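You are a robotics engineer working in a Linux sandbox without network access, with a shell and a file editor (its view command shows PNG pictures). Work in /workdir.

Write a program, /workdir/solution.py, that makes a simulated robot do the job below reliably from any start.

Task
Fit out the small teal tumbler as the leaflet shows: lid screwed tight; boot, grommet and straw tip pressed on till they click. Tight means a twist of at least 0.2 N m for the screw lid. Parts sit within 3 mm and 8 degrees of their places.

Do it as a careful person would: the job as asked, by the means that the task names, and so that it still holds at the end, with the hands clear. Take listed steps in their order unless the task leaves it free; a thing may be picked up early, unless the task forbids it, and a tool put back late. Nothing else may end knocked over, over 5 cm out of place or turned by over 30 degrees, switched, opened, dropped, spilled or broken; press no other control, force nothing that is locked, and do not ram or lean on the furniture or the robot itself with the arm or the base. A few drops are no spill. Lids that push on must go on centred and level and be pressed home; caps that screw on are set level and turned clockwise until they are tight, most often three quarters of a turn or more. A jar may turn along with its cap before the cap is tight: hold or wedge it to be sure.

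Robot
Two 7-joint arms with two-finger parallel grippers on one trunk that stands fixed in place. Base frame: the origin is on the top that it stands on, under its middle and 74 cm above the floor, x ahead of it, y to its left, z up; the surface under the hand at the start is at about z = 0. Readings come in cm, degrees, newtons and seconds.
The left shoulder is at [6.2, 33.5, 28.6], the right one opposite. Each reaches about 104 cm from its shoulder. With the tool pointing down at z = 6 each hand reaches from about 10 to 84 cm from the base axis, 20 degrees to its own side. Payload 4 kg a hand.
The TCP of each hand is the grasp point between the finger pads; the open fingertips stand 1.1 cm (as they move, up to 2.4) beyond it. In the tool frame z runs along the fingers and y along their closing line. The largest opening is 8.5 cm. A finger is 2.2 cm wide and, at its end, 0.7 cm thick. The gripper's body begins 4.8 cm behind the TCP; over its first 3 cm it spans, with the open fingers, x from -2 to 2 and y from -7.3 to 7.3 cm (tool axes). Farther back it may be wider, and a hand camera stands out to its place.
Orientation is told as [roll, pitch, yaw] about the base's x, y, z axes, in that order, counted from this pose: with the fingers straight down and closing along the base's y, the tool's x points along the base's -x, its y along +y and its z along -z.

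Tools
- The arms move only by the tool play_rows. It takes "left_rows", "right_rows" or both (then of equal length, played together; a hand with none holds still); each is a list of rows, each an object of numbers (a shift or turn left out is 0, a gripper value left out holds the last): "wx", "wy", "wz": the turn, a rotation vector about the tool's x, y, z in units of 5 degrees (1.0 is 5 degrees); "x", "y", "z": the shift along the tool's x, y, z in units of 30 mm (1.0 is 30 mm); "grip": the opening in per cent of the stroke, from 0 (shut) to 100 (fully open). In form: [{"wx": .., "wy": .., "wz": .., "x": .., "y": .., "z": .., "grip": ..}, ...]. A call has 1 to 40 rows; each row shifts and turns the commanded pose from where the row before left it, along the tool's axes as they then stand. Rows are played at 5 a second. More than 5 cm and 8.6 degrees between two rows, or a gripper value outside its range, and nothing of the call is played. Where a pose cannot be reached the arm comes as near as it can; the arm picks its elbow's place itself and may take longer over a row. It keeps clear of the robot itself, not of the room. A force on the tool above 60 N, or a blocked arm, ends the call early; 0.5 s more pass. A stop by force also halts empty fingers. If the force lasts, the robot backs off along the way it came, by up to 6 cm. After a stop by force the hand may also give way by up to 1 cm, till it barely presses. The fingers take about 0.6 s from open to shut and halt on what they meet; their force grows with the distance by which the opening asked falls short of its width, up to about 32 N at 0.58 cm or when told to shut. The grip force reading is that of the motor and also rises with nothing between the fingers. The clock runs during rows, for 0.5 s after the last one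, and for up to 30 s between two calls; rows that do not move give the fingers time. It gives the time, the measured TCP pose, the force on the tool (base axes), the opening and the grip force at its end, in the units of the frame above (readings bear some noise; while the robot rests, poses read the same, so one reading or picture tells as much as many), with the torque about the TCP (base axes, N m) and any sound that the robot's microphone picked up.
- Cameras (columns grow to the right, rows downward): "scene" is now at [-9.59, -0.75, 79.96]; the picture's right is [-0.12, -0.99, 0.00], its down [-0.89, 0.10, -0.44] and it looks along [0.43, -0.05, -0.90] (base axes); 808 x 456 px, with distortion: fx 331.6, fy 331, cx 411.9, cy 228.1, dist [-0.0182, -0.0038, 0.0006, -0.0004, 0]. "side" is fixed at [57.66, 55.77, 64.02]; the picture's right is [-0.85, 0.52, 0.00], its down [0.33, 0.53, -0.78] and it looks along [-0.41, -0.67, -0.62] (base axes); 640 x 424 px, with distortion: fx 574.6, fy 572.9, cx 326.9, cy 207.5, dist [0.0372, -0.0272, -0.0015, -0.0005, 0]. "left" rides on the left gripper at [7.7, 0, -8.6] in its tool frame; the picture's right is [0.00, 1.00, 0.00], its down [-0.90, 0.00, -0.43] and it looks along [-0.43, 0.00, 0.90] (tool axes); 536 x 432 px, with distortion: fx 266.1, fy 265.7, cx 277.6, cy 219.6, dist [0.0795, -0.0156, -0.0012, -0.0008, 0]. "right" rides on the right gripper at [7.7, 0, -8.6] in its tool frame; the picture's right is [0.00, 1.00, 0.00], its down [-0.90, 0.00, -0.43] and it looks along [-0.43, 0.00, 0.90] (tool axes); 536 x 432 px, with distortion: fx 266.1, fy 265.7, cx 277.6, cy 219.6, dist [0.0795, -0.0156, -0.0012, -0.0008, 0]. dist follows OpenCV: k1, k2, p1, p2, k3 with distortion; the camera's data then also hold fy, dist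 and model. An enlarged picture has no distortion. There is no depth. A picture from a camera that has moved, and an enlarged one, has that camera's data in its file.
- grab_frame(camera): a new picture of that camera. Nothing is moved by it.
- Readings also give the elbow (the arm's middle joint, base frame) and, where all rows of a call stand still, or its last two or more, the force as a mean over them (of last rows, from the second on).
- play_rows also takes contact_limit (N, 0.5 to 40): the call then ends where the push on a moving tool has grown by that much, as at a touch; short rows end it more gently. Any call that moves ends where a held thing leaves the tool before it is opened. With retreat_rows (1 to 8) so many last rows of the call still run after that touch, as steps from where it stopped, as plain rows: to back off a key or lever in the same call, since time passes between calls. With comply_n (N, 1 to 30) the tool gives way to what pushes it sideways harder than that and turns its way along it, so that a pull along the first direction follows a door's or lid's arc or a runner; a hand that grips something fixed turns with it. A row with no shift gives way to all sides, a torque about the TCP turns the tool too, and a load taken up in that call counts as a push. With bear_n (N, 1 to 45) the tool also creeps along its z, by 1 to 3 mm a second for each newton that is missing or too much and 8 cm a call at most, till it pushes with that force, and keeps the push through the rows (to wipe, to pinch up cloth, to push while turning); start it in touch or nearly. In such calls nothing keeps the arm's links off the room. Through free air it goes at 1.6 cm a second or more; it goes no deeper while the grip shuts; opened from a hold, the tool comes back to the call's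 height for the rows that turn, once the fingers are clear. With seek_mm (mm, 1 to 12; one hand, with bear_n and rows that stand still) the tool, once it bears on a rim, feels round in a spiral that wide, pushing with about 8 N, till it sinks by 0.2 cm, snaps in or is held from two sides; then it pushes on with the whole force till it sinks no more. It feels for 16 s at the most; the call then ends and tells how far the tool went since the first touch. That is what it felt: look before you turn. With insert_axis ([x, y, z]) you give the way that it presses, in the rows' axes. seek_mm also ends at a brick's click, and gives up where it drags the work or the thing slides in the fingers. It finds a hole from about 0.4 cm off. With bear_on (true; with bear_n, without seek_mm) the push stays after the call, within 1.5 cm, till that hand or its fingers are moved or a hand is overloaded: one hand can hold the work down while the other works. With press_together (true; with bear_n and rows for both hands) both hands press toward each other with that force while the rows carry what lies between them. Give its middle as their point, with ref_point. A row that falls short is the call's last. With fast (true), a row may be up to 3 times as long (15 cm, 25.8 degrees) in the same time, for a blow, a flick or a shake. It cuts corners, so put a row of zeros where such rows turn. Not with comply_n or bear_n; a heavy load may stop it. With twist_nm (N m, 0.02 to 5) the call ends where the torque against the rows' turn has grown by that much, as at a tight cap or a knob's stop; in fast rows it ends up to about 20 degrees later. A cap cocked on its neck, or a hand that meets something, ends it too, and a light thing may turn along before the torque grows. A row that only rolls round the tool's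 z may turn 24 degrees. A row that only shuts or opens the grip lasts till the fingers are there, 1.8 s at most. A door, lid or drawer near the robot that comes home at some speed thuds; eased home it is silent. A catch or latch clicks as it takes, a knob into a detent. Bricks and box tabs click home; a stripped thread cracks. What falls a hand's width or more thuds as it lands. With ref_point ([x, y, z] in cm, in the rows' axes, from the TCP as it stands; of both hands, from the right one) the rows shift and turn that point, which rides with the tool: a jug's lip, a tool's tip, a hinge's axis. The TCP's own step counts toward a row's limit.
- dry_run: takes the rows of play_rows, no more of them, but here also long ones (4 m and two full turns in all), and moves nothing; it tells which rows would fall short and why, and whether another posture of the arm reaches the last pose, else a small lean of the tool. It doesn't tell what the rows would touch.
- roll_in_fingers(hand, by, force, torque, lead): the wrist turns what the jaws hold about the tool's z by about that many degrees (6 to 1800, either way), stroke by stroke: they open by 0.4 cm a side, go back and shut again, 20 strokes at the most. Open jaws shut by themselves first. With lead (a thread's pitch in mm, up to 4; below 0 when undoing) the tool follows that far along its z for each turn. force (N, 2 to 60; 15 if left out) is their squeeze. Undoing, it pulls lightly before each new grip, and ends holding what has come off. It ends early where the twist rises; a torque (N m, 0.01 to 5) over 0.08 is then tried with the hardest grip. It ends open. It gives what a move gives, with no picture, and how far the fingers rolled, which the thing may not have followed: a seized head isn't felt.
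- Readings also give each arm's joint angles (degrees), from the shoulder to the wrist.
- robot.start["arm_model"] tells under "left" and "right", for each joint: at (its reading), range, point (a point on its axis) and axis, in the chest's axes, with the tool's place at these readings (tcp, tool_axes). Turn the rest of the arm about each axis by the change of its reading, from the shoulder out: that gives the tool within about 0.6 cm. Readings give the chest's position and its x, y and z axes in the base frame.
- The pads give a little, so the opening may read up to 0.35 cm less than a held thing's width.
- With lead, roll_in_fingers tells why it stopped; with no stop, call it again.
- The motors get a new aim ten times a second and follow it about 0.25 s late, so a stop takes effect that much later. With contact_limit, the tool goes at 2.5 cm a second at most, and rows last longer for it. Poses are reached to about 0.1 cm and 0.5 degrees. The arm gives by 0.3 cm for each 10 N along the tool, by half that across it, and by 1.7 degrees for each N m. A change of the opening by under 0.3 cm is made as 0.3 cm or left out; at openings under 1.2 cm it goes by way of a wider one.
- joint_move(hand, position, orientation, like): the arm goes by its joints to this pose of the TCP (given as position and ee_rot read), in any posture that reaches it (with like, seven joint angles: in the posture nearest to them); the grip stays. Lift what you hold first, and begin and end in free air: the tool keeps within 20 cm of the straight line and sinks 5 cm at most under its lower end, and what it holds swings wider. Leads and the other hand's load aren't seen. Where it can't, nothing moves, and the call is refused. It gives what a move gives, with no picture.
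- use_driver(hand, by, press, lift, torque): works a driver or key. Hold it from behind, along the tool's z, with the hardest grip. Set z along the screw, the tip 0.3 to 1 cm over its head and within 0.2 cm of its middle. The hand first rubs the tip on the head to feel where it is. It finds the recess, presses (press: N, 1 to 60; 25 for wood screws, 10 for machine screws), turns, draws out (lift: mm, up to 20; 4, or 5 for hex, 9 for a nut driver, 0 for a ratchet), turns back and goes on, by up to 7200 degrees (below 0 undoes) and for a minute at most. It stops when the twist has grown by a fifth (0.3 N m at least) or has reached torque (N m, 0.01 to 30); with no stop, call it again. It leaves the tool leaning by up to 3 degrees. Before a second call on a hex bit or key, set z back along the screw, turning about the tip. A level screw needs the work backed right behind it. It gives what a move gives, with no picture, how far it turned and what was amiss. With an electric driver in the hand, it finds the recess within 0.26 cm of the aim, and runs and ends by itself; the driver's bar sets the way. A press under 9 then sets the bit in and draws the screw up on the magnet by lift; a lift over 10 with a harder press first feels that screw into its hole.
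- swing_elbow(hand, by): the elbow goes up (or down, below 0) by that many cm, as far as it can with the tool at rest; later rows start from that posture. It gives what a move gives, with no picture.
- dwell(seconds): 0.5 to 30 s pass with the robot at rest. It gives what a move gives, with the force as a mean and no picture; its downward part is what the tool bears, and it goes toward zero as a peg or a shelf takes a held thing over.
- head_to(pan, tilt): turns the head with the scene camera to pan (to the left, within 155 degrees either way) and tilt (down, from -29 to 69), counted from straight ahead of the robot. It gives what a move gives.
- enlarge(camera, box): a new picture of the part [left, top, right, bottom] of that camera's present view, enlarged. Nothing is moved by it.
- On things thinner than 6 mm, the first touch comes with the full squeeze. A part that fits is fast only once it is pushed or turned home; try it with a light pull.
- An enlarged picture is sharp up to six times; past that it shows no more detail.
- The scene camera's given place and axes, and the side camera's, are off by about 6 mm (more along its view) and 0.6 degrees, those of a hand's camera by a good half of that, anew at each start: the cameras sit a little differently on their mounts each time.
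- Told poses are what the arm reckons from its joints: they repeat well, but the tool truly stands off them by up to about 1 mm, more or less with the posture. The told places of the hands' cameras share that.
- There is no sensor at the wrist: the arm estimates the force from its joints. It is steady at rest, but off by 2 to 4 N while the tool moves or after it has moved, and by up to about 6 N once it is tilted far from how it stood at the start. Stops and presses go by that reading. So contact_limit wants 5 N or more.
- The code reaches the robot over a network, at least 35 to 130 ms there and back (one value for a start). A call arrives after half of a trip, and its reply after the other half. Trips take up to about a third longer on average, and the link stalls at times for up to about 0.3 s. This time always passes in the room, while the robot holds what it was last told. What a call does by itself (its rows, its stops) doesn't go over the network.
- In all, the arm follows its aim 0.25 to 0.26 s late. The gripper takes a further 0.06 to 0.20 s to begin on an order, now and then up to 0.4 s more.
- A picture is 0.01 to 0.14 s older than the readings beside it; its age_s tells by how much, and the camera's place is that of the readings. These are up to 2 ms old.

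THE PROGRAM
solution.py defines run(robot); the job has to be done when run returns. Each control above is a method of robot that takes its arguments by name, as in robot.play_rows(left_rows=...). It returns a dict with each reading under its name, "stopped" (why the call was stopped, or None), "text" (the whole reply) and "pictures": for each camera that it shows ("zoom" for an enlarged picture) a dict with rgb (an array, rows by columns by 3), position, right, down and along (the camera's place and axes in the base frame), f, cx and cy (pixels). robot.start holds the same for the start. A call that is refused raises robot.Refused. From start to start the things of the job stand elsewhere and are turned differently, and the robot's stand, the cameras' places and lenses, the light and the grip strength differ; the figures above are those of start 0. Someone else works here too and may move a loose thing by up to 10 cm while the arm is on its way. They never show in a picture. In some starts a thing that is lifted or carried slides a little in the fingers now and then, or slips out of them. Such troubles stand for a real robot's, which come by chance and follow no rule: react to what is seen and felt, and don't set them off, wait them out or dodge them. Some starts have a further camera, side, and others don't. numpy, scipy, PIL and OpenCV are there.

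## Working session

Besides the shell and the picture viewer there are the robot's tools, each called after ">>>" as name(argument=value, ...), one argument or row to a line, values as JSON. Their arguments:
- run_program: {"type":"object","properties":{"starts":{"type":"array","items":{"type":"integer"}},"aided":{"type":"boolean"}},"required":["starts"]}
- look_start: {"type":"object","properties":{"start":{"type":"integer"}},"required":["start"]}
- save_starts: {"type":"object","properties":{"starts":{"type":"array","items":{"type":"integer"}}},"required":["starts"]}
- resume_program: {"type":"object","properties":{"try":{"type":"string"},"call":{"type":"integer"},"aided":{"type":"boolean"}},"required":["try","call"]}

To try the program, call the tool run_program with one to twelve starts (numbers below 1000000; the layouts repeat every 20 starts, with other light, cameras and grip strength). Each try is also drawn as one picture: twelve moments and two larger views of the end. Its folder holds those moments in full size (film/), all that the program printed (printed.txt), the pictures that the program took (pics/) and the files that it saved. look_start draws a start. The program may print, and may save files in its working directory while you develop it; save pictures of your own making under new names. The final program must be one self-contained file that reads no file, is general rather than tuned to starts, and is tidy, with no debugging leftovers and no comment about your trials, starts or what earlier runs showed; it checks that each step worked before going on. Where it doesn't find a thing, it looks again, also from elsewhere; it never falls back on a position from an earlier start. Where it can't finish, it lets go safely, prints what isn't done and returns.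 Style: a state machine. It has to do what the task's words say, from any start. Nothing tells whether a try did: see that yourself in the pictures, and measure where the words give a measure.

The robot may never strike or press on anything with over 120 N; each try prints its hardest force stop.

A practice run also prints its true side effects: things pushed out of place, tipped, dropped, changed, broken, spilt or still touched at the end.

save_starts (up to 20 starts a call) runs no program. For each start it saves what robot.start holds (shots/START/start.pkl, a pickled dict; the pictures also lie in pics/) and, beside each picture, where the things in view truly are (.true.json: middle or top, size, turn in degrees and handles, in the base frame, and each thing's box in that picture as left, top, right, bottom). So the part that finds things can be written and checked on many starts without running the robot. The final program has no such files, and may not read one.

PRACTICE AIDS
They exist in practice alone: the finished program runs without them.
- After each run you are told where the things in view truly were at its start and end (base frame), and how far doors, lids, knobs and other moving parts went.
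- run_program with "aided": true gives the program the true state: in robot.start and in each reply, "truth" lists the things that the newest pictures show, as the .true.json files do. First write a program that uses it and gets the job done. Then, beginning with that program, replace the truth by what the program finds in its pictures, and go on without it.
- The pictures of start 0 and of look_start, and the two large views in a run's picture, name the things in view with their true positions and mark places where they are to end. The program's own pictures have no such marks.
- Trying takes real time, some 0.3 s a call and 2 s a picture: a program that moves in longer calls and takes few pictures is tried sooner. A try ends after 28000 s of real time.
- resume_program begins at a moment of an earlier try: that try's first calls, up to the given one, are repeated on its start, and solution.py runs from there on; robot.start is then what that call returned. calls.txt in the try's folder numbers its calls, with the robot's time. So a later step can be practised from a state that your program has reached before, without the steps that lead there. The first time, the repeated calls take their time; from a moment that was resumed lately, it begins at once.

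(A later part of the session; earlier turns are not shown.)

```bash
cd /workdir; cat src/42_things.py src/44_find.py
```

```text
# --------------------------------------------------------------------------- the things of the job

BOARD_TOP = 1.8


class Thing:
    """Something to look for, in a frame whose z points up when it stands as it should.

    colour is that of the first body. rests lists the ways it may lie, as (tilt, roll). It looks the
    same after a turn of period degrees about z; None means that it is round."""

    def __init__(self, name, colour, bodies, solids, rests=((0, 0),), period=None, stand=None):
        self.name, self.colour, self.bodies, self.shell = name, colour, bodies, solids
        self.rests, self.period = rests, period
        self.stand = stand              # its height when it sits in its holder on a board
        self.hull = np.concatenate([body.outline(eye, 0.3)[:, :3] for body in bodies for eye in 99 * np.eye(3)])
        self.centre = (self.hull.min(0) + self.hull.max(0)) / 2
        self.radius = norm(self.hull - self.centre, axis=1).max()
        self.skin = bodies[0].skin(self.radius / 12 if colour == 'dark' else min(self.radius / 6, 0.4))
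        self.pose = None

    def middle(self, pose=None):
        return carry(self.pose if pose is None else pose, self.centre[None])[0]

    def heights(self, pose):
        return carry(pose, self.hull)[:, 2]

    def solids(self):
        return moved(self.shell, self.pose)

    def figure(self):
        return moved(self.bodies, self.pose)

    def attitudes(self, rests, step=14.):
        """Its orientations in those rests, turned every way about the vertical."""
        for tilt, roll in rests:
            sweep = 360 * abs(np.sin(np.radians(tilt))) if self.period is None else 360
            span = self.period if self.period and tilt % 180 == 0 else 360
            for heading in np.linspace(0, span, max(1, round(sweep * span / 360 / step)), endpoint=False):
                yield turn('z', heading) @ turn('y', tilt) @ turn('z', roll)


def figures(things):
    return [body for thing in things for body in thing.figure()]


class Grasp:
    """Ways to take a part across its axis.

    The fingertips go reach cm past the axis point at the given height, or past a point that lies ahead
    of it along the pads, or aside from it along the closing line. The tool comes down the axis, or leans
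    by one of the tilts about its closing line. With the tilts among fits, it can put the part in its place."""

    def __init__(self, width, height, reach, tilts, fits=(), spins=range(0, 360, 15), ahead=0., aside=0.,
                 margin=1.6, cost=0.):
        self.width, self.opening, self.by_wall = width, min(width + margin, STROKE), aside > 0
        choices = spins, sorted({sign * tilt for tilt in tilts for sign in (1, -1)}), sorted({-ahead, 0., ahead})
        spin_angle, tilt, ahead = (values.ravel() for values in np.meshgrid(*choices))
        self.tools = (turn('z', spin_angle) @ shift(0, aside, height) @ turn('y', tilt) @ HANG
                      @ shift(ahead, 0, reach - fingertip(width)))
        self.fits = np.isin(np.abs(tilt), fits)
        self.costs = cost + self.fits * (tilt / 25) ** 2 + 3 * np.abs(ahead)


class Part(Thing):
    """A thing that goes onto the tumbler, with its origin at the height seat."""

    def __init__(self, *description, seat, grasps, click=None, slant=0., reversible=False, soft=False, **more):
        super().__init__(*description, **more)
        self.seat, self.grasps = seat, grasps
        self.click = click              # for a push fit: the radius at which to press on its top
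        self.slant = slant              # at which it is hooked over the neck
        self.reversible = reversible    # may it go on either way up?
        self.soft = soft                # does it squash in the grip?
        self.top = self.hull[:, 2].max()
        self.flip = shift(z=self.top) @ turn('x', 180)
        self.foot = np.zeros(3)         # the point of the table under its lower end, when last known
        self.fitted = False
        self.troubles = 0
        self.balls = np.concatenate([cover(solid) for solid in self.shell])

    def mark(self, pose):
        self.foot = pose[:3, 3] * (1, 1, 0)

    def core(self, pose):
        """The middle of its main body."""
        return (pose @ self.shell[0].pose)[:3, 3]

    def ways_up(self):
        """The changes of its frame that leave it looking the same and fit to go on."""
        return [np.eye(4)] + [self.flip] * self.reversible

    def in_holder(self):
        level = self.stand and abs(self.pose[2, 2]) > 0.98
        return bool(level) and abs(self.middle()[2] - self.centre[2] - self.stand) < 0.4


def cover(solid):
    """Balls that roughly fill a cylinder."""
    radius, half = solid.half
    size = min(radius, half)
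    ring = spin(np.tile([radius - size, 0.], (10, 1)), np.arange(10) * np.pi / 5)[:10 if radius > half else 1]
    levels = np.linspace(size - half, half - size, int((half - size) / size * 1.5) + 1 + (half > size))
    centres = carry(solid.pose, np.concatenate([ring + level * UP for level in levels]))
    return np.column_stack([centres, np.full(len(centres), size)])


def lying(*tilts):
    return [(tilt, 0) for tilt in tilts]


def make_parts():
    """The parts in the leaflet's order."""
    across_ring = (-30, -15, 0, 15, 30, 150, 165, 180, 195, 210)
    across_petals = range(0, 360, 60)
    petal = Lathe((0, .09), (.47, .09), (.62, .24), (.62, .86), (.47, 1.01), (0, 1.01))
    petals = [petal.moved(turn('z', angle) @ shift(1.32)) for angle in across_petals]
    hub = Lathe((.57, 0), (.84, 0), (.9, .06), (.9, 1.04), (.84, 1.1), (.57, 1.1), (.45, .98), (.45, .12))
    return [
        Part('boot', 'purple',
             [Lathe((0, 0), (3.15, 0), (3.27, .12), (3.27, 2.55), (3.07, 2.55), (2.95, 2.43), (2.95, .4), (0, .4))],
             [rod(3.25, 0, 2.6)], rests=lying(0, 180, 25, 90), seat=0., soft=True,
             grasps=[Grasp(6.4, 1.5, .6, (0, 20, 180), fits=(0, 20)), Grasp(6.4, 1.3, .6, (90,), cost=1)]),
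        Part('tumbler', 'teal',
             [Lathe((0, 0), (2.7, 0), (2.9, .2), (2.9, 10.6), (0, 10.6)),
              Lathe((2.25, 10.6), (2.56, 10.6), (2.56, 12.58), (2.44, 12.7), (2.25, 12.7))],
             [rod(2.88, 0, 10.7), rod(2.58, 10.7, 12.7)], rests=lying(90, 0, 180), seat=.4, click=2.2,
             grasps=[Grasp(5.15, 11.7, .8, (0,), fits=(0,), margin=2.2), Grasp(5.7, 1.2, .8, (180,), margin=2.)]
             + [Grasp(5.7, height, reach, (70, 90, 110), cost=abs(height - 6) / 2 + (1 - reach))
                for height in (3, 4.5, 6, 7.5) for reach in (1., .5)]),
        Part('handle', 'purple',
             [Lathe((2.74, 0), (3.12, 0), (3.12, .68), (2.64, .68), (2.64, .1))]
             + tube(.39, (3.1, 0, .34), (4.8, 0, .34), (5.47, 0, -.3), (5.47, 0, -4.15), (4.69, 0, -5.75)),
             [rod(3.12, 0, .65), rod(.4, -5.9, .7, 5.4), rod(.7, -.05, .7, 4.1)],
             rests=[(180, 0), (-37, 0), (90, 60), (90, -60)], period=360, stand=8.6, seat=11.1, slant=8.,
             grasps=[Grasp(6.2, .33, .65, (0, 20, 40, 160, 180), fits=(0, 20), spins=across_ring, margin=1.5),
                     Grasp(6.2, .33, .15, range(0, 181, 15), margin=1.3, cost=1),
                     Grasp(.7, .33, .15, (0, 20, 40, 140, 160, 180), aside=2.8, cost=4)]),
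        Part('seal', 'white',
             [Lathe((1.79, 0), (2., 0), (2.15, .15), (2.15, .62), (2.59, .62), (2.59, .85), (1.79, .85))],
             [rod(2.58, 0, .85)], rests=lying(0, 180, 25, 155), stand=2.52, seat=12.5,
             grasps=[Grasp(1.1, .6, .22, (0, 15, 30), fits=(0, 15), aside=2., margin=1.4),
                     Grasp(1.1, .45, .25, (150, 165, 180), aside=2., margin=1.4)]),
        Part('lid', 'purple',
             [Lathe((2.62, 0), (2.98, 0), (2.98, 1.78), (2.86, 1.9), (.81, 1.9), (.71, 1.8), (.71, 1.5), (2.62, 1.5))],
             [rod(2.95, 0, 1.9)], rests=lying(0, 30, 180, 150, 90), seat=11.9,
             grasps=[Grasp(5.85, 1.1, .5, (0, 15, 30, 60, 90, 120, 150, 180), fits=(0, 15, 30)),
                     Grasp(5.85, 1.3, .2, (0, 15, 30), fits=(0, 15, 30), cost=1)]),
        Part('grommet', 'white',
             [Lathe((.43, 0), (.54, 0), (.64, .1), (.64, .61), (1.1, .61), (1.1, 1.43), (1., 1.53), (.63, 1.53),
                    (.43, 1.33))],
             [rod(1.08, .6, 1.53), rod(.63, 0, .6)], rests=lying(0, 51, 180, 90, 130), stand=1.2, seat=13.2,
             click=.85, soft=True,
             grasps=[Grasp(2.1, 1.1, .3, (0, 15), fits=(0, 15), ahead=.45, margin=1.4),
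                     Grasp(2.1, 1.1, .1, (0, 15, 30), fits=(0, 15, 30), ahead=.45, margin=1.2, cost=.7),
                     Grasp(1.25, .3, .25, (150, 165, 180), ahead=.4, margin=1.4),
                     Grasp(2.1, 1.05, .35, range(45, 181, 15), ahead=.55, margin=1.2, cost=1)]),
        Part('straw', 'pink',
             [Lathe((.29, 0), (.33, 0), (.4, .07), (.4, 17.73), (.33, 17.8), (.29, 17.8))],
             [rod(.4, 0, 17.8)], rests=lying(90, 78), stand=.2, seat=1.2,
             grasps=[Grasp(.8, 16.3, .9, (0,), fits=(0,), margin=1.8), Grasp(.8, 1.5, .9, (180,), margin=1.8)]
             + [Grasp(.8, height, .25, (70, 90, 110), cost=abs(height - 11) / 6)
                for height in (1.3, 3, 5, 8, 11, 13, 16.5)]),
        Part('daisy', 'white',
             petals + [hub],
             [rod(1.85, 0, 1.1)], rests=[(0, 0), (25, 0), (25, 30), (50, 30), (90, 30)], period=60, stand=2.6,
             seat=14.7, reversible=True, soft=True,
             grasps=[Grasp(3.5, .55, .6, (0, 20), fits=(0, 20), spins=across_petals),
                     Grasp(3.5, .55, .35, (0, 20, 45, 90), fits=(0, 20), spins=across_petals, cost=.7),
                     Grasp(3.5, .55, .2, (20, 35, 50), fits=(20, 35), spins=across_petals, ahead=.6, cost=2)]),
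        Part('tip', 'yellow',
             [Lathe((.42, 0), (.65, 0), (.65, 1.), (.52, 2.62), (.27, 2.62), (.27, 1.), (.42, 1.))],
             [rod(.65, 0, 2.62)], rests=lying(0, 90, 180), stand=2.6, seat=18., click=0., soft=True,
             grasps=[Grasp(1.27, 1.3, .5, (0, 20), fits=(0, 20)),
                     Grasp(1.2, 1.8, .25, (0,), fits=(0,), cost=1),
                     Grasp(1.3, .1, .45, (90,)), Grasp(1.3, .5, .3, (120, 135, 160, 180)),
                     Grasp(1.25, 1.2, .3, range(45, 136, 15), ahead=.6, margin=1.2, cost=2)]),
    ]


def make_fixtures():
    """The things that stay where they are: two boards, the handle's post and the leaflet."""
    boards = [Thing('board', 'dark', [Block(width / 2, 11., BOARD_TOP / 2).moved(shift(z=BOARD_TOP / 2))],
                    [Solid(shift(z=BOARD_TOP / 2), (width / 2, 11., BOARD_TOP / 2))], period=180)
              for width in (19., 18.)]
    post = Thing('post', 'wood', [drum(2.9, 0, 6.8), drum(2.3, 6.8, 7.3)], [rod(2.9, 0, 7.3)])
    sheet = turn('y', 32.) @ shift(z=15.5)
    leaflet = Thing('leaflet', 'white', [Block(14.85, 21., .1).moved(sheet @ shift(z=.8) @ turn('y', -90))],
                    [Solid(sheet @ shift(5.), (5., 21., 15.5))], period=360)
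    return boards, post, leaflet


# --------------------------------------------------------------------------- finding

def slide(view, thing, poses, allowed):
    """Slides the thing's outline, in each of the poses, over the view.

    allowed(points, pose) tells where its middle may be. Yields scores with the best poses."""
    likeness = view.likeness(thing.colour)
    size = thing.radius * view.scale(view.at_height(view.size / 2, BOARD_TOP))
    blur = np.clip(0.06 * size, 1.5, 7.)
    stride, border = int(blur + 0.5), int(1.6 * size) + 1
    layers = np.concatenate([np.maximum(0, 1 - view.edge_distance / (3 * blur)), likeness[None]], dtype=np.float32)
    layers = np.pad(layers, ((0, 0), (border, border), (border, border)))
    strides = np.array([1, layers.shape[2]])
    likely = (cv2.blur(likeness, (border, border)) > 0.02) & (view.edge_distance.min(0) < 0.8 * size)
    pixels = stride * np.argwhere(likely[::stride, ::stride])[:, ::-1]
    cells = (pixels // (0.15 * view.focal)) @ [1, 1000]
    sample = thing.skin[::len(thing.skin) // 60 + 1]

    def gather(anchors, offsets, layer):
        offsets = np.clip(np.round(offsets), -border, border).astype(int) + border
        return layers.ravel()[(anchors @ strides)[:, None] + offsets @ strides + layer * layers[0].size]

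    for pose in poses:
        centre = thing.middle(pose)
        spots = view.at_height(pixels, centre[2])
        free = allowed(spots, pose)
        for cell in np.unique(cells[free]):
            here = np.flatnonzero(free & (cells == cell))
            middle = spots[here].mean(0)
            placed = shift(*middle - centre) @ pose
            bodies, origin = moved(thing.bodies, placed), view.project(middle)
            _, outline, across, weight = view.outline(bodies, thing.radius / 5)
            some = slice(None, None, len(outline) // 50 + 1)
            edges = gather(pixels[here], outline[some] - origin, sector(across[some]))
            skin = carry(placed, sample)
            tint = gather(pixels[here], view.project(skin[in_sight(skin, view.eye, bodies)]) - origin, BINS)
            score = edges @ weight[some] / weight[some].sum() * (0.4 + 0.6 * tint.sum(1) / max(tint.shape[1], 1))
            yield score.max(), shift(*spots[here[np.argmax(score)]] - centre) @ pose


def colouring(view, thing, pose, screens):
    """The share of the thing's visible surface that has its colour."""
    skin = carry(pose, thing.skin)
    skin = skin[view.shows(skin, moved(thing.bodies, pose) + screens)]
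    return view.lookup(view.likeness(thing.colour), view.project(skin)).sum() / max(len(skin), 1)


def refit(thing, pose, views, slack, screens=(), tries=1000, enough=0.6):
    """Fits a thing near the pose, with slack in the base's axes.

    The fit's merit tells how well it matches; it is lower unless enough of the thing shows."""
    axes = shift(*thing.middle(pose))
    fit = Fit(thing.bodies, pose, views, axes, slack, screens).search(tries).polish()
    tint = np.mean([colouring(view, thing, fit.pose, fit.screens) for view in views])
    fit.merit = fit.score * (0.5 + 0.5 * tint) * min(1., fit.shown / enough)
    return fit


def find(thing, views, poses, allowed, slacks, screens=(), count=4):
    """The best few fits of a thing in the views, best first."""
    guesses = [(score, pose, view) for view in views for score, pose in slide(view, thing, poses, allowed)]
    kept = []
    for _, pose, view in sorted(guesses, key=lambda guess: -guess[0]):
        if len(kept) < count and not any(alike(thing, pose, other) for other, _ in kept):
            kept.append((pose, view))
    fits = [refit(thing, pose, [view], slack, screens) for pose, view in kept for slack in slacks]
    return sorted(fits, key=worth, reverse=True)


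def worth(fit):
    """Ranks the fits: a good one that explains many edges comes first."""
    return fit.merit * fit.support ** 0.5


def allot(choices):
    """From each list of (part, fit) one at most, so that they explain most and no two claim the same place."""
    def apart(chosen):
        cores = [part.core(fit.pose)[:2] for part, fit in chosen]
        return all(norm(a - b) > 2.5 for a, b in itertools.combinations(cores, 2))

    ways = ([choice for choice in way if choice] for way in itertools.product(*(c + [None] for c in choices)))
    return max(filter(apart, ways), key=lambda chosen: sum(worth(fit) for _, fit in chosen))


def aim_bow(handle, pose, view, screens):
    """The handle's pose, turned about its ring to where the view shows its bow; None if it shows none."""
    bow, screens = handle.bodies[1:], screens + moved(handle.bodies[:1], pose)
    skin, purple = np.concatenate([body.skin(0.3) for body in bow]), view.likeness('purple')

    def tint(turned):
        points = carry(turned, skin)
        points = points[view.shows(points, screens + moved(bow, turned))]
        return view.lookup(purple, view.project(points)).sum() / (len(points) + 15)

    poses = sorted(pose @ turn('z', np.arange(0., 360., 6.)), key=tint)[-14:]
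    fits = [Fit(bow, turned, [view], pose, (.03, .03, .03, .5, .5, 3.), screens).search(200).polish()
            for turned in poses]
    best = max(fits, key=lambda fit: fit.score * tint(fit.pose) * min(fit.shown, 0.5))
    return best.pose if best.score * tint(best.pose) > 0.2 and best.shown > 0.2 else None


def bow_fits(handle, pose, fit):
    """The handle's fit, if there is one, with its ring in that pose and its bow where the fit's view shows it."""
    pose = aim_bow(handle, pose, fit.views[0], fit.screens)
    return [] if pose is None else [refit(handle, pose, fit.views, (.1, .1, .1, 1., 1., 1.), fit.screens)]


def with_bow(part, fit):
    """The fit; for the handle, one with the bow where the view shows it."""
    return (bow_fits(part, fit.pose, fit) + [fit])[0] if part.name == 'handle' else fit


def alike(thing, a, b):
    apart = thing.middle(a) - thing.middle(b)
    close = norm(apart) < max(1.5, thing.radius / 2) and abs(apart[2]) < 1.2
    turned = thing.period and abs(wrap(azimuth((inv(a) @ b)[:3, 0]), thing.period)) > 35
    return close and between(a[:3, 2], b[:3, 2]) < 22 and not turned
```

```bash
cd /workdir; cat src/50_arm.py
```

```text
# --------------------------------------------------------------------------- moving

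class Link:
    """The robot, with its newest readings."""

    def __init__(self, robot):
        self.robot = robot
        self.readings = dict(robot.start)
        self.clicks = 0

    def call(self, control, **arguments):
        try:
            reply = getattr(self.robot, control)(**arguments)
        except self.robot.Refused as refusal:
            raise Trouble(f'{control} was refused: {refusal}') from None
        self.readings.update(reply)
        self.clicks += any('heard' in line and ('snap' in line or 'click' in line)
                           for line in reply['text'].splitlines())
        return reply


class Camera:
    """One of the robot's cameras, with its colour cast and the error of its mount."""

    def __init__(self, link, name):
        self.link, self.name = link, name
        picture = link.call('grab_frame', camera=name)['pictures'][name]
        self.focal, self.middle = picture['f'], np.array([picture['cx'], picture['cy']])
        self.size = np.array(np.shape(picture['rgb'])[1::-1]) - 1
        self.cast = colour_cast(picture['rgb'])
        self.first_place = told_camera(picture)
        self.error = np.eye(4)

    def look(self, place, points, zoom, screens=()):
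        """A view that holds the points, enlarged by zoom at most, from the camera's present place."""
        local = carry(inv(place), np.asarray(points, float))
        pixels = np.clip(self.middle + self.focal * local[:, :2] / np.maximum(local[:, 2:], 1.), 0, self.size)
        low, high = pixels.min(0), pixels.max(0)
        span = self.size * np.clip(np.max((high - low) / self.size), 1 / zoom, 1)
        corner = np.clip((low + high - span) / 2, 0, self.size - span)
        box = [int(value) for value in (*corner, *corner + span)]
        picture = self.link.call('enlarge', camera=self.name, box=box)['pictures']['zoom']
        return View(picture, told_camera(picture) @ self.error, self.cast, screens)


def around(points, margin):
    """The points with a margin on every side."""
    return (np.reshape(points, (-1, 1, 3)) + margin * np.r_[np.eye(3), -np.eye(3)]).reshape(-1, 3)


class Arm:
    """One arm: its readings, what it carries, and the moves it can make."""

    def __init__(self, link, side, room):
        self.link, self.side, self.room = link, side, room
        self.other = None
        self.aim = self.pose            # the commanded pose
        self.part = None                # what the fingers hold ...
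        self.hold = None                # ... its pose in the tool frame ...
        self.grasp = None               # ... and how it was taken
        self.misses = 0                 # looks that did not show it in the fingers
        self.camera = self.mount = None
        self.chance = np.random.default_rng(1)
        self.whim = 0.                  # how much chance has a say in the choice of a posture

    def reading(self, name):
        return np.array(self.link.readings[f'{self.side}_{name}'])

    @property
    def pose(self):
        pose = shift(*self.reading('position'))
        pose[:3, :3] = Rotation.from_euler('xyz', self.reading('ee_rot'), degrees=True).as_matrix()
        return pose @ HANG

    @property
    def joints(self):
        return wrap(self.reading('joint angles'))

    @property
    def opening(self):
        return float(self.reading('opening'))

    # ---- looking

    def calibrate(self):
        """Finds how the hand camera truly sits, from the finger pads at three openings."""
        self.camera = Camera(self.link, self.side)
        self.mount = inv(self.pose) @ self.camera.first_place
        pads = {}
        for opening in (1.5, 5., STROKE):
            edges = pad_edges(self.grip(opening)).moved(self.pose)
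            corners = around(carry(edges.pose, edges.starts), 0.9)
            pads[self.camera.look(self.pose @ self.mount, corners, 3.)] = [edges]
        camera = next(iter(pads)).camera
        fit = Fit(pads, np.eye(4), list(pads), camera, (.3, .3, .35, .3, .3, .3)).search().polish().polish()
        if fit.score > 0.6:
            self.camera.error = inv(camera) @ inv(fit.pose) @ camera

    def fingers(self):
        return moved(finger_blocks(self.opening), self.pose)

    def look(self, points, zoom=3.):
        return self.camera.look(self.pose @ self.mount, points, zoom, self.fingers() + self.other.fingers())

    def load(self):
        """The held part's bodies as they are now."""
        squash = np.diag([1., min(1., self.opening / self.grasp.width) if self.part.soft else 1., 1., 1.])
        return moved(self.part.bodies, self.pose @ squash @ self.hold)

    def holds(self):
        """Do the fingers feel the part between them?"""
        least = self.grasp.width * (0.5 if self.part.soft else 0.7) - 0.1
        return least < self.opening < self.grasp.width + 0.55

    def see_hold(self, view, play=(.15, .08, .01)):
        """Measures how the part sits in the fingers: nearly as before, unless it is seen to have slid."""
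        axes = self.pose @ shift(z=fingertip(self.opening) - 0.6)
        fit = Fit(self.load(), np.eye(4), [view], axes, (*play, 1., 1., 2.)).search().polish()
        for swing in (0, 25, -25, 50, -50):
            swung = axes @ turn('y', swing) @ inv(axes)
            slid = Fit(self.load(), swung, [view], axes, (.6, .15, .7, 5., 12., 8.)).search().polish()
            if slid.score > fit.score + (0.15 if swing else 0.08) and slid.support > 0.6 * fit.support:
                fit = slid
            if fit.score > 0.65:
                break
        if fit.score < 0.4:
            self.misses += 1
            raise Trouble(f'the {self.part.name} is not seen in the fingers')
        self.hold = inv(self.pose) @ fit.pose @ self.pose @ self.hold

    def load_points(self):
        return around(carry(self.pose @ self.hold, self.part.hull), 0.8)

    # ---- planning

    def tool_balls(self):
        """The hand with its load."""
        balls = hand_balls(self.opening)
        if self.part:
            balls = np.concatenate([balls, place_balls(self.hold, self.part.balls)])
        return balls

    def body_balls(self):
        return np.concatenate([place_balls(self.pose, self.tool_balls()),
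                               link_balls(self.side, self.joints)])

    def link_gap(self, joints, solids):
        return gap_to_solids(link_balls(self.side, joints), solids + self.room.trunk(self.side))

    def postures(self, poses, solids):
        """For each run of tool poses (n x m x 4 x 4): the best joints at its first pose, and
        the cost of going through it with that swing of the elbow."""
        joints = inverse(self.side, poses[:, :, None], SWINGS)
        cost = strain(joints).max(1) + ((SWINGS - 20) / 60) ** 2
        cost[np.abs(np.diff(joints, axis=1)).max((1, 3), initial=0) > 100] = np.inf
        cost += np.maximum(0, 4 - self.link_gap(joints, solids).min(1)) ** 4 / 16
        cost += self.whim * self.chance.random(cost.shape[:1] + (1,))
        best = np.argmin(cost, 1)
        rows = np.arange(len(poses))
        return joints[rows, 0, best], cost[rows, best]

    def gaps(self, joints, solids):
        """How far the arm and its load keep from everything, in each posture."""
        tool = place_balls(forward(self.side, joints)[2], self.tool_balls())
        whole = np.concatenate([tool, link_balls(self.side, joints)], -2)
        return np.min([gap_to_solids(tool, solids + self.room.trunk()),
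                       self.link_gap(joints, solids),
                       gap_to_balls(whole, self.other.body_balls()) - 1.], 0)

    def waypoints(self, start, goal):
        """Postures that may lie on the way: off both ends, between them, at rest, and some by chance."""
        def nearby(joints, by, back=0.):
            choice = inverse(self.side, shift(*by) @ forward(self.side, joints)[2] @ shift(z=-back), SWINGS)
            return choice[np.argmin(np.abs(choice - joints).sum(1) + strain(choice))]

        ends = [nearby(joints, up * UP, back) for joints in (start, goal)
                for up, back in ((3, 0), (7, 0), (12, 0), (18, 0), (25, 0), (0, 3), (0, 7), (6, 6))]
        middles = [nearby(start + (goal - start) * t, up * UP) for t in (0.3, 0.5, 0.7) for up in (5, 12, 20)]
        chances = [nearby(start + (goal - start) * t, self.chance.uniform((-30, -15, -5), (8, 15, 25)))
                   for t in np.linspace(0, 1, 40)]
        chances += [middles[4] + self.chance.normal(0, spread, 7) for spread in range(10, 50)]
        postures = np.array(ends + middles + [self.rest_joints()] + chances)
        tips = forward(self.side, postures)[2][:, :3, 3]
        return postures[np.isfinite(strain(postures)) & (tips[:, 0] > 10) & (tips[:, 2] < 75)]

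    def route(self, goal):
        """Postures that lead to the goal by the shortest way with room to spare."""
        solids = self.room.solids()
        nodes = np.concatenate([[self.joints, goal], self.waypoints(self.joints, goal)])
        gaps = self.gaps(nodes, solids)
        tips = forward(self.side, nodes)[2][:, :3, 3]
        lengths = 10 + norm(tips[:, None] - tips, axis=-1) + np.abs(nodes[:, None] - nodes).max(-1) / 4

        @functools.cache
        def spare(a, b):
            """The largest margin, growing from the gaps at both ends, that a straight way keeps."""
            way = np.linspace(nodes[a], nodes[b], int(np.abs(nodes[b] - nodes[a]).max() / 2.5) + 2)
            from_ends = norm(forward(self.side, way)[2][:, None, :3, 3] - tips[:2], axis=-1)
            gap = self.gaps(way, solids)
            return np.maximum(gap, 20 * np.max((gap[:, None] - gaps[:2] + 0.3) / (from_ends + 1e-3), 1)).min()

        for margin in (3., 2., 1.) if gaps[1] > -1 else ():
            usable = gaps >= np.minimum(margin, gaps[:2].min() - 0.3)
            graph = lengths * usable * usable[:, None]
            for _ in range(120):
                previous = dijkstra(graph, indices=1, return_predecessors=True)[1]
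                if previous[0] < 0:
                    break
                stops = [0]
                while stops[-1] != 1:
                    stops.append(previous[stops[-1]])
                blocked = [leg for leg in zip(stops, stops[1:]) if spare(*sorted(leg)) < margin]
                if not blocked:
                    return list(nodes[stops[1:]])
                for a, b in blocked:
                    graph[a, b] = graph[b, a] = 0
        raise Trouble(f'the {self.side} arm finds no free way')

    def rest_joints(self):
        tool = shift(34, 45 * SIDES[self.side], 47) @ turn('z', 180) @ HANG
        return inverse(self.side, tool, np.array(10.))

    # ---- acting

    def travel(self, joints, pose=None):
        """Goes by the joints to a posture in free air; pose is the tool's exact pose there."""
        stops = [self.joints] + self.route(joints)
        way = [a + (b - a) * t for a, b in zip(stops, stops[1:])
               for t in np.linspace(0, 1, int(np.abs(b - a).max() / 45) + 2)[1:]]
        for posture in way[:-1]:
            self.swing_to(posture)
        self.swing_to(way[-1], pose)

    def swing_to(self, posture, pose=None, splits=2):
        """One move by the joints, in halves if the robot finds no way for the whole."""
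        goal = forward(self.side, posture)[2] if pose is None else pose
        with warnings.catch_warnings():
            warnings.simplefilter('ignore')         # at a pitch of 90 degrees any roll will do
            angles = Rotation.from_matrix((goal @ HANG)[:3, :3]).as_euler('xyz', degrees=True)
        try:
            stopped = self.link.call('joint_move', hand=self.side, position=goal[:3, 3].tolist(),
                                     orientation=angles.tolist(), like=posture.tolist())['stopped']
        except Trouble:
            if not splits:
                raise
            self.swing_to((self.joints + posture) / 2, None, splits - 1)
            self.swing_to(posture, pose, splits - 1)
            return
        self.aim = self.pose if stopped else goal
        if stopped:
            raise Trouble(f'the {self.side} arm was stopped: {stopped}')

    def rest(self):
        if norm(self.pose[:3, 3] - forward(self.side, self.rest_joints())[2][:3, 3]) > 3:
            self.travel(self.rest_joints())

    def play(self, rows, **options):
        return self.link.call('play_rows', **{f'{self.side}_rows': rows}, **options)

    def glide(self, goal, step=2.5, angle=7., **options):
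        """Moves the tool in a straight line. Returns the last reply."""
        change = inv(self.aim) @ goal
        twist = Rotation.from_matrix(change[:3, :3]).as_rotvec()
        count = int(max(norm(change[:3, 3]) / step,
                        np.degrees(norm(twist)) / angle)) + 1
        rows = []
        for k in range(count):
            along = Rotation.from_rotvec(-twist * k / count).apply(change[:3, 3]) / count / 3
            values = np.concatenate([along, np.degrees(twist) / count / 5])
            rows.append(dict(zip(('x', 'y', 'z', 'wx', 'wy', 'wz'), values.tolist())))
        rows.append({'x': 0.})
        for first in range(0, len(rows), 40):
            reply = self.play(rows[first:first + 40], **options)
            if reply['stopped'] or 'out of reach' in reply['text']:
                self.aim = self.pose
                return reply
        self.aim = goal
        return reply

    def grip(self, opening):
        """Opens or shuts the fingers. Returns the opening that they come to."""
        self.play([{'grip': float(np.clip(opening / STROKE * 100, 0, 100))}])
        return self.opening

    def feel(self, goal, step, limit=6.):
        """Moves toward the goal till something holds the tool up twice over. Tells whether it did."""
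        while True:
            before = self.pose[:3, 3]
            if not self.glide(goal, step=step, contact_limit=limit)['stopped']:
                return False
            if norm(self.pose[:3, 3] - before) < 0.12:
                return True

    def move(self, goal, **options):
        """Like glide, but the goal has to be reached."""
        reply = self.glide(goal, **options)
        if norm(self.pose[:3, 3] - goal[:3, 3]) > 0.6:
            raise Trouble(f'the {self.side} hand fell short: {reply["stopped"] or "out of reach"}')

    def poise(self, goal, point):
        """Comes down on a goal so that a point of the tool is truly over its aim.

        Returns the shift by which the aims have to lie aside for that."""
        aside = np.zeros(2)
        for height in (0.5, 0.25, 0.):
            self.move(shift(*aside, height) @ goal)
            aside += 0.7 * (carry(goal, point[None]) - carry(self.pose, point[None]))[0, :2]
        return shift(*aside)

    def take(self, part, grasp, hold):
        """Shuts the fingers on a part."""
        self.part, self.grasp, self.hold, self.misses = part, grasp, hold, 0
        if not self.squeeze():
            self.let_go()
            raise Trouble(f'the fingers missed the {part.name}')

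    def squeeze(self):
        """Shuts the fingers and tells whether the part is there.

        Eases them if it is squashed out of round, unless it needs the hard grip to be pressed home."""
        self.grip(0)
        if self.holds() and self.part.soft and self.part.click is None and self.opening < self.grasp.width - 0.5:
            self.grip(self.grasp.width * 0.94)
        return self.holds()

    def let_go(self, force=8.):
        """Opens the fingers. A pad that may be wedged in a ring slides down its wall first, with that force at most."""
        if self.grasp.by_wall:
            self.grip(self.opening + 0.5)
            free = self.pose[2, 3] - 0.42
            for _ in range(7):
                if self.pose[2, 3] > free and self.reading('force')[2] < force:
                    self.glide(shift(z=-0.25) @ self.aim)
        self.part = None
        self.grip(self.grasp.opening)

    def back_off(self, distance):
        """Draws the hand back along its fingers."""
        self.glide(self.aim @ shift(z=-distance), step=1.5)

    def retreat(self):
        """Draws the hand, with what it holds, into free air."""
        for _ in range(8):
            balls = place_balls(self.pose, self.tool_balls())
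            if min(gap_to_solids(balls, self.room.solids()), gap_to_balls(balls, self.other.body_balls())) > 1.5:
                return
            way = UP if self.part else -self.pose[:3, 2]
            self.feel(shift(*2.5 * way) @ self.pose, 0.5, 12.)
```

```bash
cd /workdir; cat src/60_plans.py; cat runs/050_start531/printed.txt; cat runs/050_start535/printed.txt; cat runs/050_start513/printed.txt
```

```text
# --------------------------------------------------------------------------- planning

SPINS = np.arange(0., 360., 15.)
HANDLE_HEADING = 235.       # toward the robot, where it keeps out of a steadying hand's way
HOVER = 4.5                 # the height from which a part is lined up
REGRIP_COST = 12.           # of putting a part down to take it anew
SWEEP = 6.                  # by which a part is pushed out of a corner
STROKE_ANGLE = 240.         # of one turn of the wrist on the lid


def tightness(gap, least, wanted):
    """A cost that grows as a gap shrinks from wanted to least, and forbids less."""
    return np.where(gap < least, np.inf, 3 * np.maximum(0, (wanted - gap) / (wanted - least)) ** 2)


def best_way(arm, runs, costs, solids, travel=1 / 300):
    """The cheapest of some runs of tool poses: its index, first joints and cost."""
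    index = np.flatnonzero(np.isfinite(costs))
    if not len(index):
        return None, None, np.inf
    joints, cost = arm.postures(runs[index], solids)
    cost = cost + costs[index] + travel * np.abs(joints - arm.joints).max(1)
    best = np.argmin(cost)
    return index[best], joints[best], cost[best]


def best_arm(arms, runs, costs, solids, purpose, **options):
    """The arm that does best with one of the runs, that run's index and its first joints."""
    ways = [(arm, *best_way(arm, runs, costs, solids, **options)) for arm in arms]
    arm, index, joints, cost = min(ways, key=lambda way: way[3])
    if not np.isfinite(cost):
        raise Trouble(f'no hand can {purpose}')
    return arm, index, joints


def plan_look(room, arms, point, heights, part=None):
    """The arm, joints and tool pose for a look down on a point, with the part in plain view."""
    solids = room.solids()
    leans = np.concatenate([np.eye(4)[None], turn('z', SPINS[::3]) @ turn('y', 25)])
    tools = shift(*point) @ pairs(pairs(leans, shift(z=heights)), turn('z', SPINS[::2])) @ HANG
    costs = tightness(gap_to_solids(place_balls(tools, hand_balls(STROKE)), solids + room.trunk()), 1.5, 4.)
    costs += between(tools[:, :3, 2], -UP) / 15 + norm(tools[:, :3, 3] - point, axis=1) / 4
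    if part:
        marks = carry(part.pose, part.hull[::len(part.hull) // 25])
        sights = (tools @ arms[0].mount)[:, None, :3, 3] - marks
        along = np.linspace(0.03, 0.9, 24)[:, None, None]
        rays = marks + along[..., None] * sights
        hidden = np.any([solid.distance(rays) < along for solid in room.solids([part])
                         if solid.distance(point) < 18], (0, 1))
        plain = in_sight(carry(inv(tools), marks).reshape(-1, 3), arms[0].mount[:3, 3], finger_blocks(STROKE))
        costs += 12 * (hidden | ~plain.reshape(sights.shape[:2])).mean(1)
        if part.name == 'straw' and part is not room.placed:        # seen end-on, it shows neither height nor lean
            costs += 6 * np.maximum(0, 1 - np.abs(wrap(between(sights.mean(1), part.pose[:3, 2]), 180.)) / 30)
    arm, index, joints = best_arm(arms, tools[:, None], costs, solids, 'look there')
    return arm, joints, tools[index]


def headings(room, part):
    """The turns about the vertical at which the part may go on, and their costs."""
    if part.name == 'handle':
        return SPINS, (wrap(SPINS - HANDLE_HEADING) / 45) ** 2
    if part.name == 'daisy':
        return azimuth(room.named['handle'].pose[:3, 0]) + SPINS[::4], np.zeros(6)
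    return SPINS, np.zeros(len(SPINS))


def socket(room, part):
    """The pose of the part's place, and the height above it at which the part enters."""
    if part.name == 'boot':
        return shift(*room.free_spot(4.5, [part])), 0.5
    place = shift(*room.named['boot'].pose[:3, 3]) @ shift(z=part.seat)
    return place, max(other.heights(other.pose).max() for other in room.fitted()) - place[2, 3]


def plan_place(room, arm, part, grasp, hold, place, entry):
    """How an arm that holds the part so can put it on: hovering pose, joints and cost."""
    solids = room.solids(room.fitted() + [part])
    spins, costs = headings(room, part)
    seated = place @ turn('z', spins)
    runs = shift(z=[entry + HOVER, 0.]) @ (seated @ inv(hold))[:, None]
    gap = gap_to_solids(place_balls(runs, hand_balls(grasp.opening)), solids + room.trunk()).min(1)
    if part.name == 'handle':
        gap = np.minimum(gap, gap_to_solids(place_balls(seated, part.balls), solids))
    if part.click is not None:          # the pads must not land before it is in
        cup = [solid for other in room.fitted() for solid in other.solids()]
        costs = costs + tightness(gap_to_solids(place_balls(runs[:, 1], hand_balls(grasp.width)), cup), -0.13, 0.1)
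    index, joints, cost = best_way(arm, runs, costs + tightness(gap, 0.3, 2.), solids)
    return (None, None, cost) if index is None else (runs[index, 0], joints, cost)


def ways_to_take(room, arms, part):
    """Every free way to take the part where it lies, cheapest first."""
    neighbours = room.stack() if room.placed else [part]
    cup = [solid for other in room.stack() if other is not part for solid in other.solids()]
    if part.name == 'handle' and part.in_holder():
        neighbours.append(room.post)
    solids = room.solids(neighbours)
    near = [solid for solid in solids + room.trunk() if solid.distance(part.middle()) < 40]
    surface = np.column_stack([part.hull, np.zeros(len(part.hull))])[::len(part.hull) // 150 + 1]
    ways = []
    for pose in (part.pose @ flip for flip in part.ways_up()):
        for grasp in part.grasps:
            lean = between((pose @ grasp.tools)[:, :3, 2], -UP)
            index = np.flatnonzero(lean < 62)
            if not len(index):
                continue
            grips, wide = grasp.tools[index], hand_balls(grasp.opening)
            back = fingertip(grasp.opening) + 1.5 - carry(inv(grips), surface[:, :3])[..., 2].min(1)
            runs = (pose @ grips)[:, None] @ shift(z=-np.outer(back, [1, .5, .2, 0]))
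            gap = np.minimum(gap_to_solids(place_balls(runs, wide), near).min(1),
                             gap_to_solids(place_balls(runs[:, -1], hand_balls(grasp.width)), near))
            costs = grasp.costs[index] + 6 * ~grasp.fits[index] + (lean[index] / 30) ** 2 + tightness(gap, 0.05, 1.)
            if cup:
                wanted = 0.1 if room.placed else 1.5
                costs += 8 * np.maximum(0, wanted - gap_to_solids(place_balls(runs, wide), cup).min(1))
            costs[gap_to_balls(place_balls(grips, wide), surface) < 0.1] = np.inf
            free = np.flatnonzero(np.isfinite(costs))
            for arm in arms if len(free) else ():
                joints, cost = arm.postures(runs[free][:, ::3], solids)
                cost = cost + costs[free] + np.abs(joints - arm.joints).max(1) / 300
                ways += [SimpleNamespace(arm=arm, grasp=grasp, pose=pose, grip=grips[k], fits=grasp.fits[index[k]],
                                         start=runs[k, 0], joints=q, cost=c)
                         for k, q, c in zip(free, joints, cost) if c < 40]
    return sorted(ways, key=lambda way: way.cost)


def plan_pick(room, arms, part, doubts):
    """The best way to take the part so that it can go on, at once or by a change of hands.

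    doubts lists the ways that have failed."""
    place, entry = socket(room, part)
    best, least = None, np.inf
    for way in ways_to_take(room, arms, part)[:120]:
        if way.cost >= least - 0.3:
            break
        hold = inv(way.grip)
        cost = way.cost + 3 * sum(norm(way.start - other.start) < 1.5 for other in doubts)
        if way.fits:
            cost += min(plan_place(room, way.arm, part, way.grasp, hold, place, entry)[2], REGRIP_COST + 6)
        elif best is None or best.fits or cost + 1 < best.cost:
            takes = ways_to_take_over(room, way.arm, part, way.grasp, hold)
            cost += min([take.cost for take in takes] + [REGRIP_COST])
        else:
            continue
        if cost < least:
            best, least = way, cost
    return best


def plan_sweep(room, arms, part):
    """How shut fingertips can sweep the part to a freer place: the arm, its joints and the tool's poses."""
    solids, middle, hull = room.solids([part]), part.middle(), carry(part.pose, part.hull)
    ways = (turn('z', azimuth(part.pose[:3, 2]) + SPINS[::2]) @ shift(1.))[:, :3, 3]
    ends = middle * (1, 1, 0) + SWEEP * ways
    costs = room.crowding(ends, part.radius + 3, [part]) + norm(ends - room.middle(), axis=1) / 10
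    for share in (0.3, 0.6, 1.):
        swept = shift(*(share * SWEEP * ways + 0.3 * UP).T) @ part.pose
        costs[gap_to_solids(place_balls(swept, part.balls), solids) < 0] = np.inf
    tools = pairs(pairs(turn('z', SPINS[::3]), turn('y', [0., 20., 40.])), turn('z', SPINS[::3])) @ HANG
    balls = place_balls(tools, hand_balls(0.))
    tools = shift(z=hull[:, 2].min() + 0.2 - np.min(balls[..., 2] - balls[..., 3], 1)) @ tools
    tools[:, :2, 3] = middle[:2] - fingertip(0.) * tools[:, :2, 2]
    runs = []
    for way in ways:
        behind = np.min((hull - middle) @ way) - 1.8
        path = np.outer(behind + (SWEEP + 1) * np.array([0, 0, .5, 1, 1]), way) + np.outer([3, 0, 0, 0, 3], UP)
        runs.append(shift(*path.T) @ tools[:, None])
    runs = np.concatenate(runs)
    costs = np.repeat(costs, len(tools)) + between(runs[:, 0, :3, 2], -UP) / 15
    costs += tightness(gap_to_solids(place_balls(runs, hand_balls(0.)), solids + room.trunk()).min(1), 0.05, 1.)
    arm, index, joints = best_arm(arms, runs, costs, solids, 'get at it')
    return arm, joints, runs[index]


def ways_to_take_over(room, giver, part, held_by, hold):
    """The grasps by which the other hand can take the part from the giver and put it on."""
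    place, entry = socket(room, part)
    hands = [place_balls(inv(hold), hand_balls(opening)) for opening in (held_by.width, held_by.opening)]
    ways = []
    for flip in part.ways_up():
        for grasp in (grasp for grasp in part.grasps if grasp.fits.any()):
            grips = grasp.tools[grasp.fits]
            runs = (flip @ grips)[:, None] @ shift(z=[-3., -1.5, 0.])
            shut = place_balls(flip @ grips, hand_balls(grasp.width))
            gap = np.min([gap_to_balls(place_balls(runs, hand_balls(grasp.opening)), hands[0]).min(1),
                          gap_to_balls(shut, hands[0]), gap_to_balls(shut, hands[1])], 0)
            costs = grasp.costs[grasp.fits] + tightness(gap, 0.05, 0.8)
            ways += [SimpleNamespace(grasp=grasp, flip=flip, grip=grip, cost=cost)
                     for grip, cost in zip(grips, costs) if np.isfinite(cost)]
    ways = sorted(ways, key=lambda way: way.cost)[:12]
    for way in ways:
        way.cost += plan_place(room, giver.other, part, way.grasp, inv(way.grip), place, entry)[2]
    return sorted((way for way in ways if np.isfinite(way.cost)), key=lambda way: way.cost)


def plan_meeting(room, giver, standoff):
    """Where two hands can meet over the table, and how the second one takes the part."""
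    taker, part, solids = giver.other, giver.part, room.solids()
    chance = np.random.default_rng(2)
    poses = shift(*chance.uniform((27, -12, 14), (40, 12, 32), (5000, 3)).T)
    poses[:, :3, :3] = Rotation.from_quat(chance.normal(size=(5000, 4))).as_matrix()
    poses = poses @ shift(*-part.centre)
    plans = []
    for way in ways_to_take_over(room, giver, part, giver.grasp, giver.hold)[:6]:
        runs = {giver: poses[:, None] @ inv(giver.hold) @ shift(z=[0., -6.]),
                taker: poses[:, None] @ way.flip @ way.grip @ shift(z=[-standoff, 0.])}
        likely = np.flatnonzero(np.all([(run[:, 0, 2, 2] < 0.2) & (run[:, 0, 1, 2] * SIDES[arm.side] < 0.1)
                                        for arm, run in runs.items()], 0))
        cost = way.cost + poses[likely, 2, 3] / 15 + between(runs[taker][likely, 0, :3, 2], -UP) / 60
        joints = {}
        for arm, run in runs.items():
            joints[arm], more = arm.postures(run[likely], solids)
            cost = cost + more + np.abs(joints[arm] - arm.joints).max(1) / 300
        for k in np.argsort(cost)[:20]:
            hands = [place_balls(runs[giver][likely[k]], giver.tool_balls()),
                     place_balls(runs[taker][likely[k]], hand_balls(STROKE))]
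            links = [link_balls(arm.side, joints[arm][k]) for arm in runs]
            gap = min(*(gap_to_solids(hand, solids + room.trunk()).min() for hand in hands),
                      gap_to_balls(*links) - 2, *(gap_to_balls(hands[i], links[1 - i]).min() - 2 for i in (0, 1)))
            plans.append(SimpleNamespace(way=way, cost=cost[k] + tightness(gap, 2., 5.),
                                         poses={arm: runs[arm][likely[k], 0] for arm in runs},
                                         joints={arm: joints[arm][k] for arm in runs}))
    plan = min(plans, key=lambda plan: plan.cost, default=None)
    return plan if plan and np.isfinite(plan.cost) else None


def plan_lay(room, arm):
    """How the held part can be put down at a free place, as upright as it will rest: joints and tool poses."""
    part, solids = arm.part, room.solids()
    tools = pairs(turn('z', SPINS), turn('y', np.arange(-60., 61., 6.))) @ HANG
    held = carry(tools @ arm.hold, part.hull[::len(part.hull) // 300 + 1])
    hands = place_balls(tools, hand_balls(arm.grasp.opening))
    bottom = held[..., 2].min(1)
    lowest = np.minimum(bottom, np.min(hands[..., 2] - hands[..., 3], 1) - 0.15)
    tilt = between((tools @ arm.hold)[:, :3, 2], UP)
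    unrest = np.min([np.abs(tilt - abs(rest)) for rest, _ in part.rests], 0)
    costs = 6 * (bottom - lowest) + unrest / 5 + tilt / 20 + between(tools[:, :3, 2], -UP) / 40
    spot = room.free_spot(min(part.radius, 6.) + 5, [], (30., 10. * SIDES[arm.side]))
    tools = shift(*(spot - np.column_stack([held[..., :2].mean(1), lowest])).T) @ tools
    runs = shift(z=[4., -0.2]) @ tools[:, None]
    gap = gap_to_solids(place_balls(shift(z=2.) @ tools, arm.tool_balls()), solids + room.trunk())
    index, joints, _ = best_way(arm, runs, costs + tightness(gap, 0.5, 2.), solids)
    if index is None:
        raise Trouble('there is no place to put it down')
    return joints, runs[index]


def lid_grips(room, sweep):
    """Runs of tool poses that come down on the lid and turn it clockwise, and their gaps."""
    lid = room.named['lid']
    grips = shift(*lid.pose[:3, 3]) @ turn('z', SPINS) @ shift(z=0.6 + fingertip(lid.grasps[0].width)) @ HANG
    runs = grips[:, None] @ np.concatenate([shift(z=[-3.5]), turn('z', np.linspace(0, sweep, int(sweep / 40) + 2))])
    solids = room.solids(room.fitted() + [lid]) + room.trunk()
    return runs, gap_to_solids(place_balls(runs, hand_balls(lid.grasps[0].opening)), solids).min(1)


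def plan_turn(room, arms, sweep):
    """The arm, joints and tool pose from which the lid can be turned that far."""
    runs, gap = lid_grips(room, sweep)
    arm, index, joints = best_arm(arms, runs, tightness(gap, 0.5, 2.), room.solids(room.fitted()), 'turn it')
    return arm, joints, runs[index, 0]


def plan_tightening(room, arms, sweep):
    """One hand round the tumbler's body and the other on its lid, clear of each other."""
    lid, handle = room.named['lid'], room.named['handle']
    solids = room.solids(room.fitted() + [lid])
    clasps = pairs(shift(z=[5.5, 7., 8.5]), turn('z', np.arange(-110., 111., 10.)))
    clasps = pairs(clasps, turn('y', [55., 62., 70., 80.]))
    clasps = shift(*room.named['boot'].pose[:3, 3]) @ pairs(clasps, turn('z', [0., 180.])) @ HANG @ shift(z=-0.9)
    clasps = clasps[:, None] @ shift(z=[-7., -3.5, 0.])
    hands = place_balls(clasps, hand_balls(7.8))
    costs = tightness(gap_to_solids(hands, solids + room.trunk() + handle.solids()[1:]).min(1), 0.6, 2.5)
    costs += tightness(gap_to_solids(hands[:, -1], [solid for part in (room.named['boot'], handle, lid)
                                                    for solid in part.solids()]), 0.3, 1.)
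    free = np.flatnonzero(np.isfinite(costs))
    twists, gap = lid_grips(room, sweep)
    turning = place_balls(twists, hand_balls(lid.grasps[0].opening))
    plans = []
    for holder in arms if len(free) else ():
        joints, cost = holder.postures(clasps[free], solids)
        twist_joints, twist_cost = holder.other.postures(twists, solids)
        links = link_balls(holder.other.side, twist_joints)
        for k in np.argsort(cost + costs[free])[:25]:
            body = np.concatenate([hands[free[k], -1], link_balls(holder.side, joints[k])])
            between_arms = np.minimum(gap_to_balls(turning, body).min(1), gap_to_balls(links, body) - 2)
            total = cost[k] + costs[free[k]] + twist_cost + tightness(gap, 0.5, 2.) + tightness(between_arms, 0.8, 3.)
            j = np.argmin(total)
            plans.append(SimpleNamespace(holder=holder, clasp=clasps[free[k]], clasp_joints=joints[k],
                                         twist=twists[j], twist_joints=twist_joints[j], cost=total[j]))
    plan = min(plans, key=lambda plan: plan.cost, default=None)
    return plan if plan and np.isfinite(plan.cost) else None


lid: it catches on the way in
grommet: it slipped out of the fingers
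grommet: it sits askew
grommet: it sits askew
grommet: the fingers missed the grommet
grommet: the fingers missed the grommet
grommet: it has moved
grommet: it slipped out of the fingers
grommet: it is not seen in its place
grommet: it is not seen in its place
grommet: it is not where it was seen
Not done: grommet, straw, daisy, tip
grommet: the left arm was stopped: stopped (left hand): the held thing left the tool; the commanded pose is now the measured one
grommet: it is not where it was seen
grommet: it is not where it was seen
grommet: it is not where it was seen
grommet: it is not where it was seen
grommet: it is not where it was seen
grommet: it is not where it was seen
grommet: it is not where it was seen
grommet: it is not where it was seen
grommet: it is not where it was seen
grommet: it is not where it was seen
grommet: the grommet is nowhere to be seen
grommet: it is not seen in its place
Not done: grommet, straw, daisy, tip
tumbler: it catches on the way in
tumbler: it catches on the way in
tumbler: it catches on the way in
tumbler: it catches on the way in
tumbler: it catches on the way in
The tumbler is fitted out.
```

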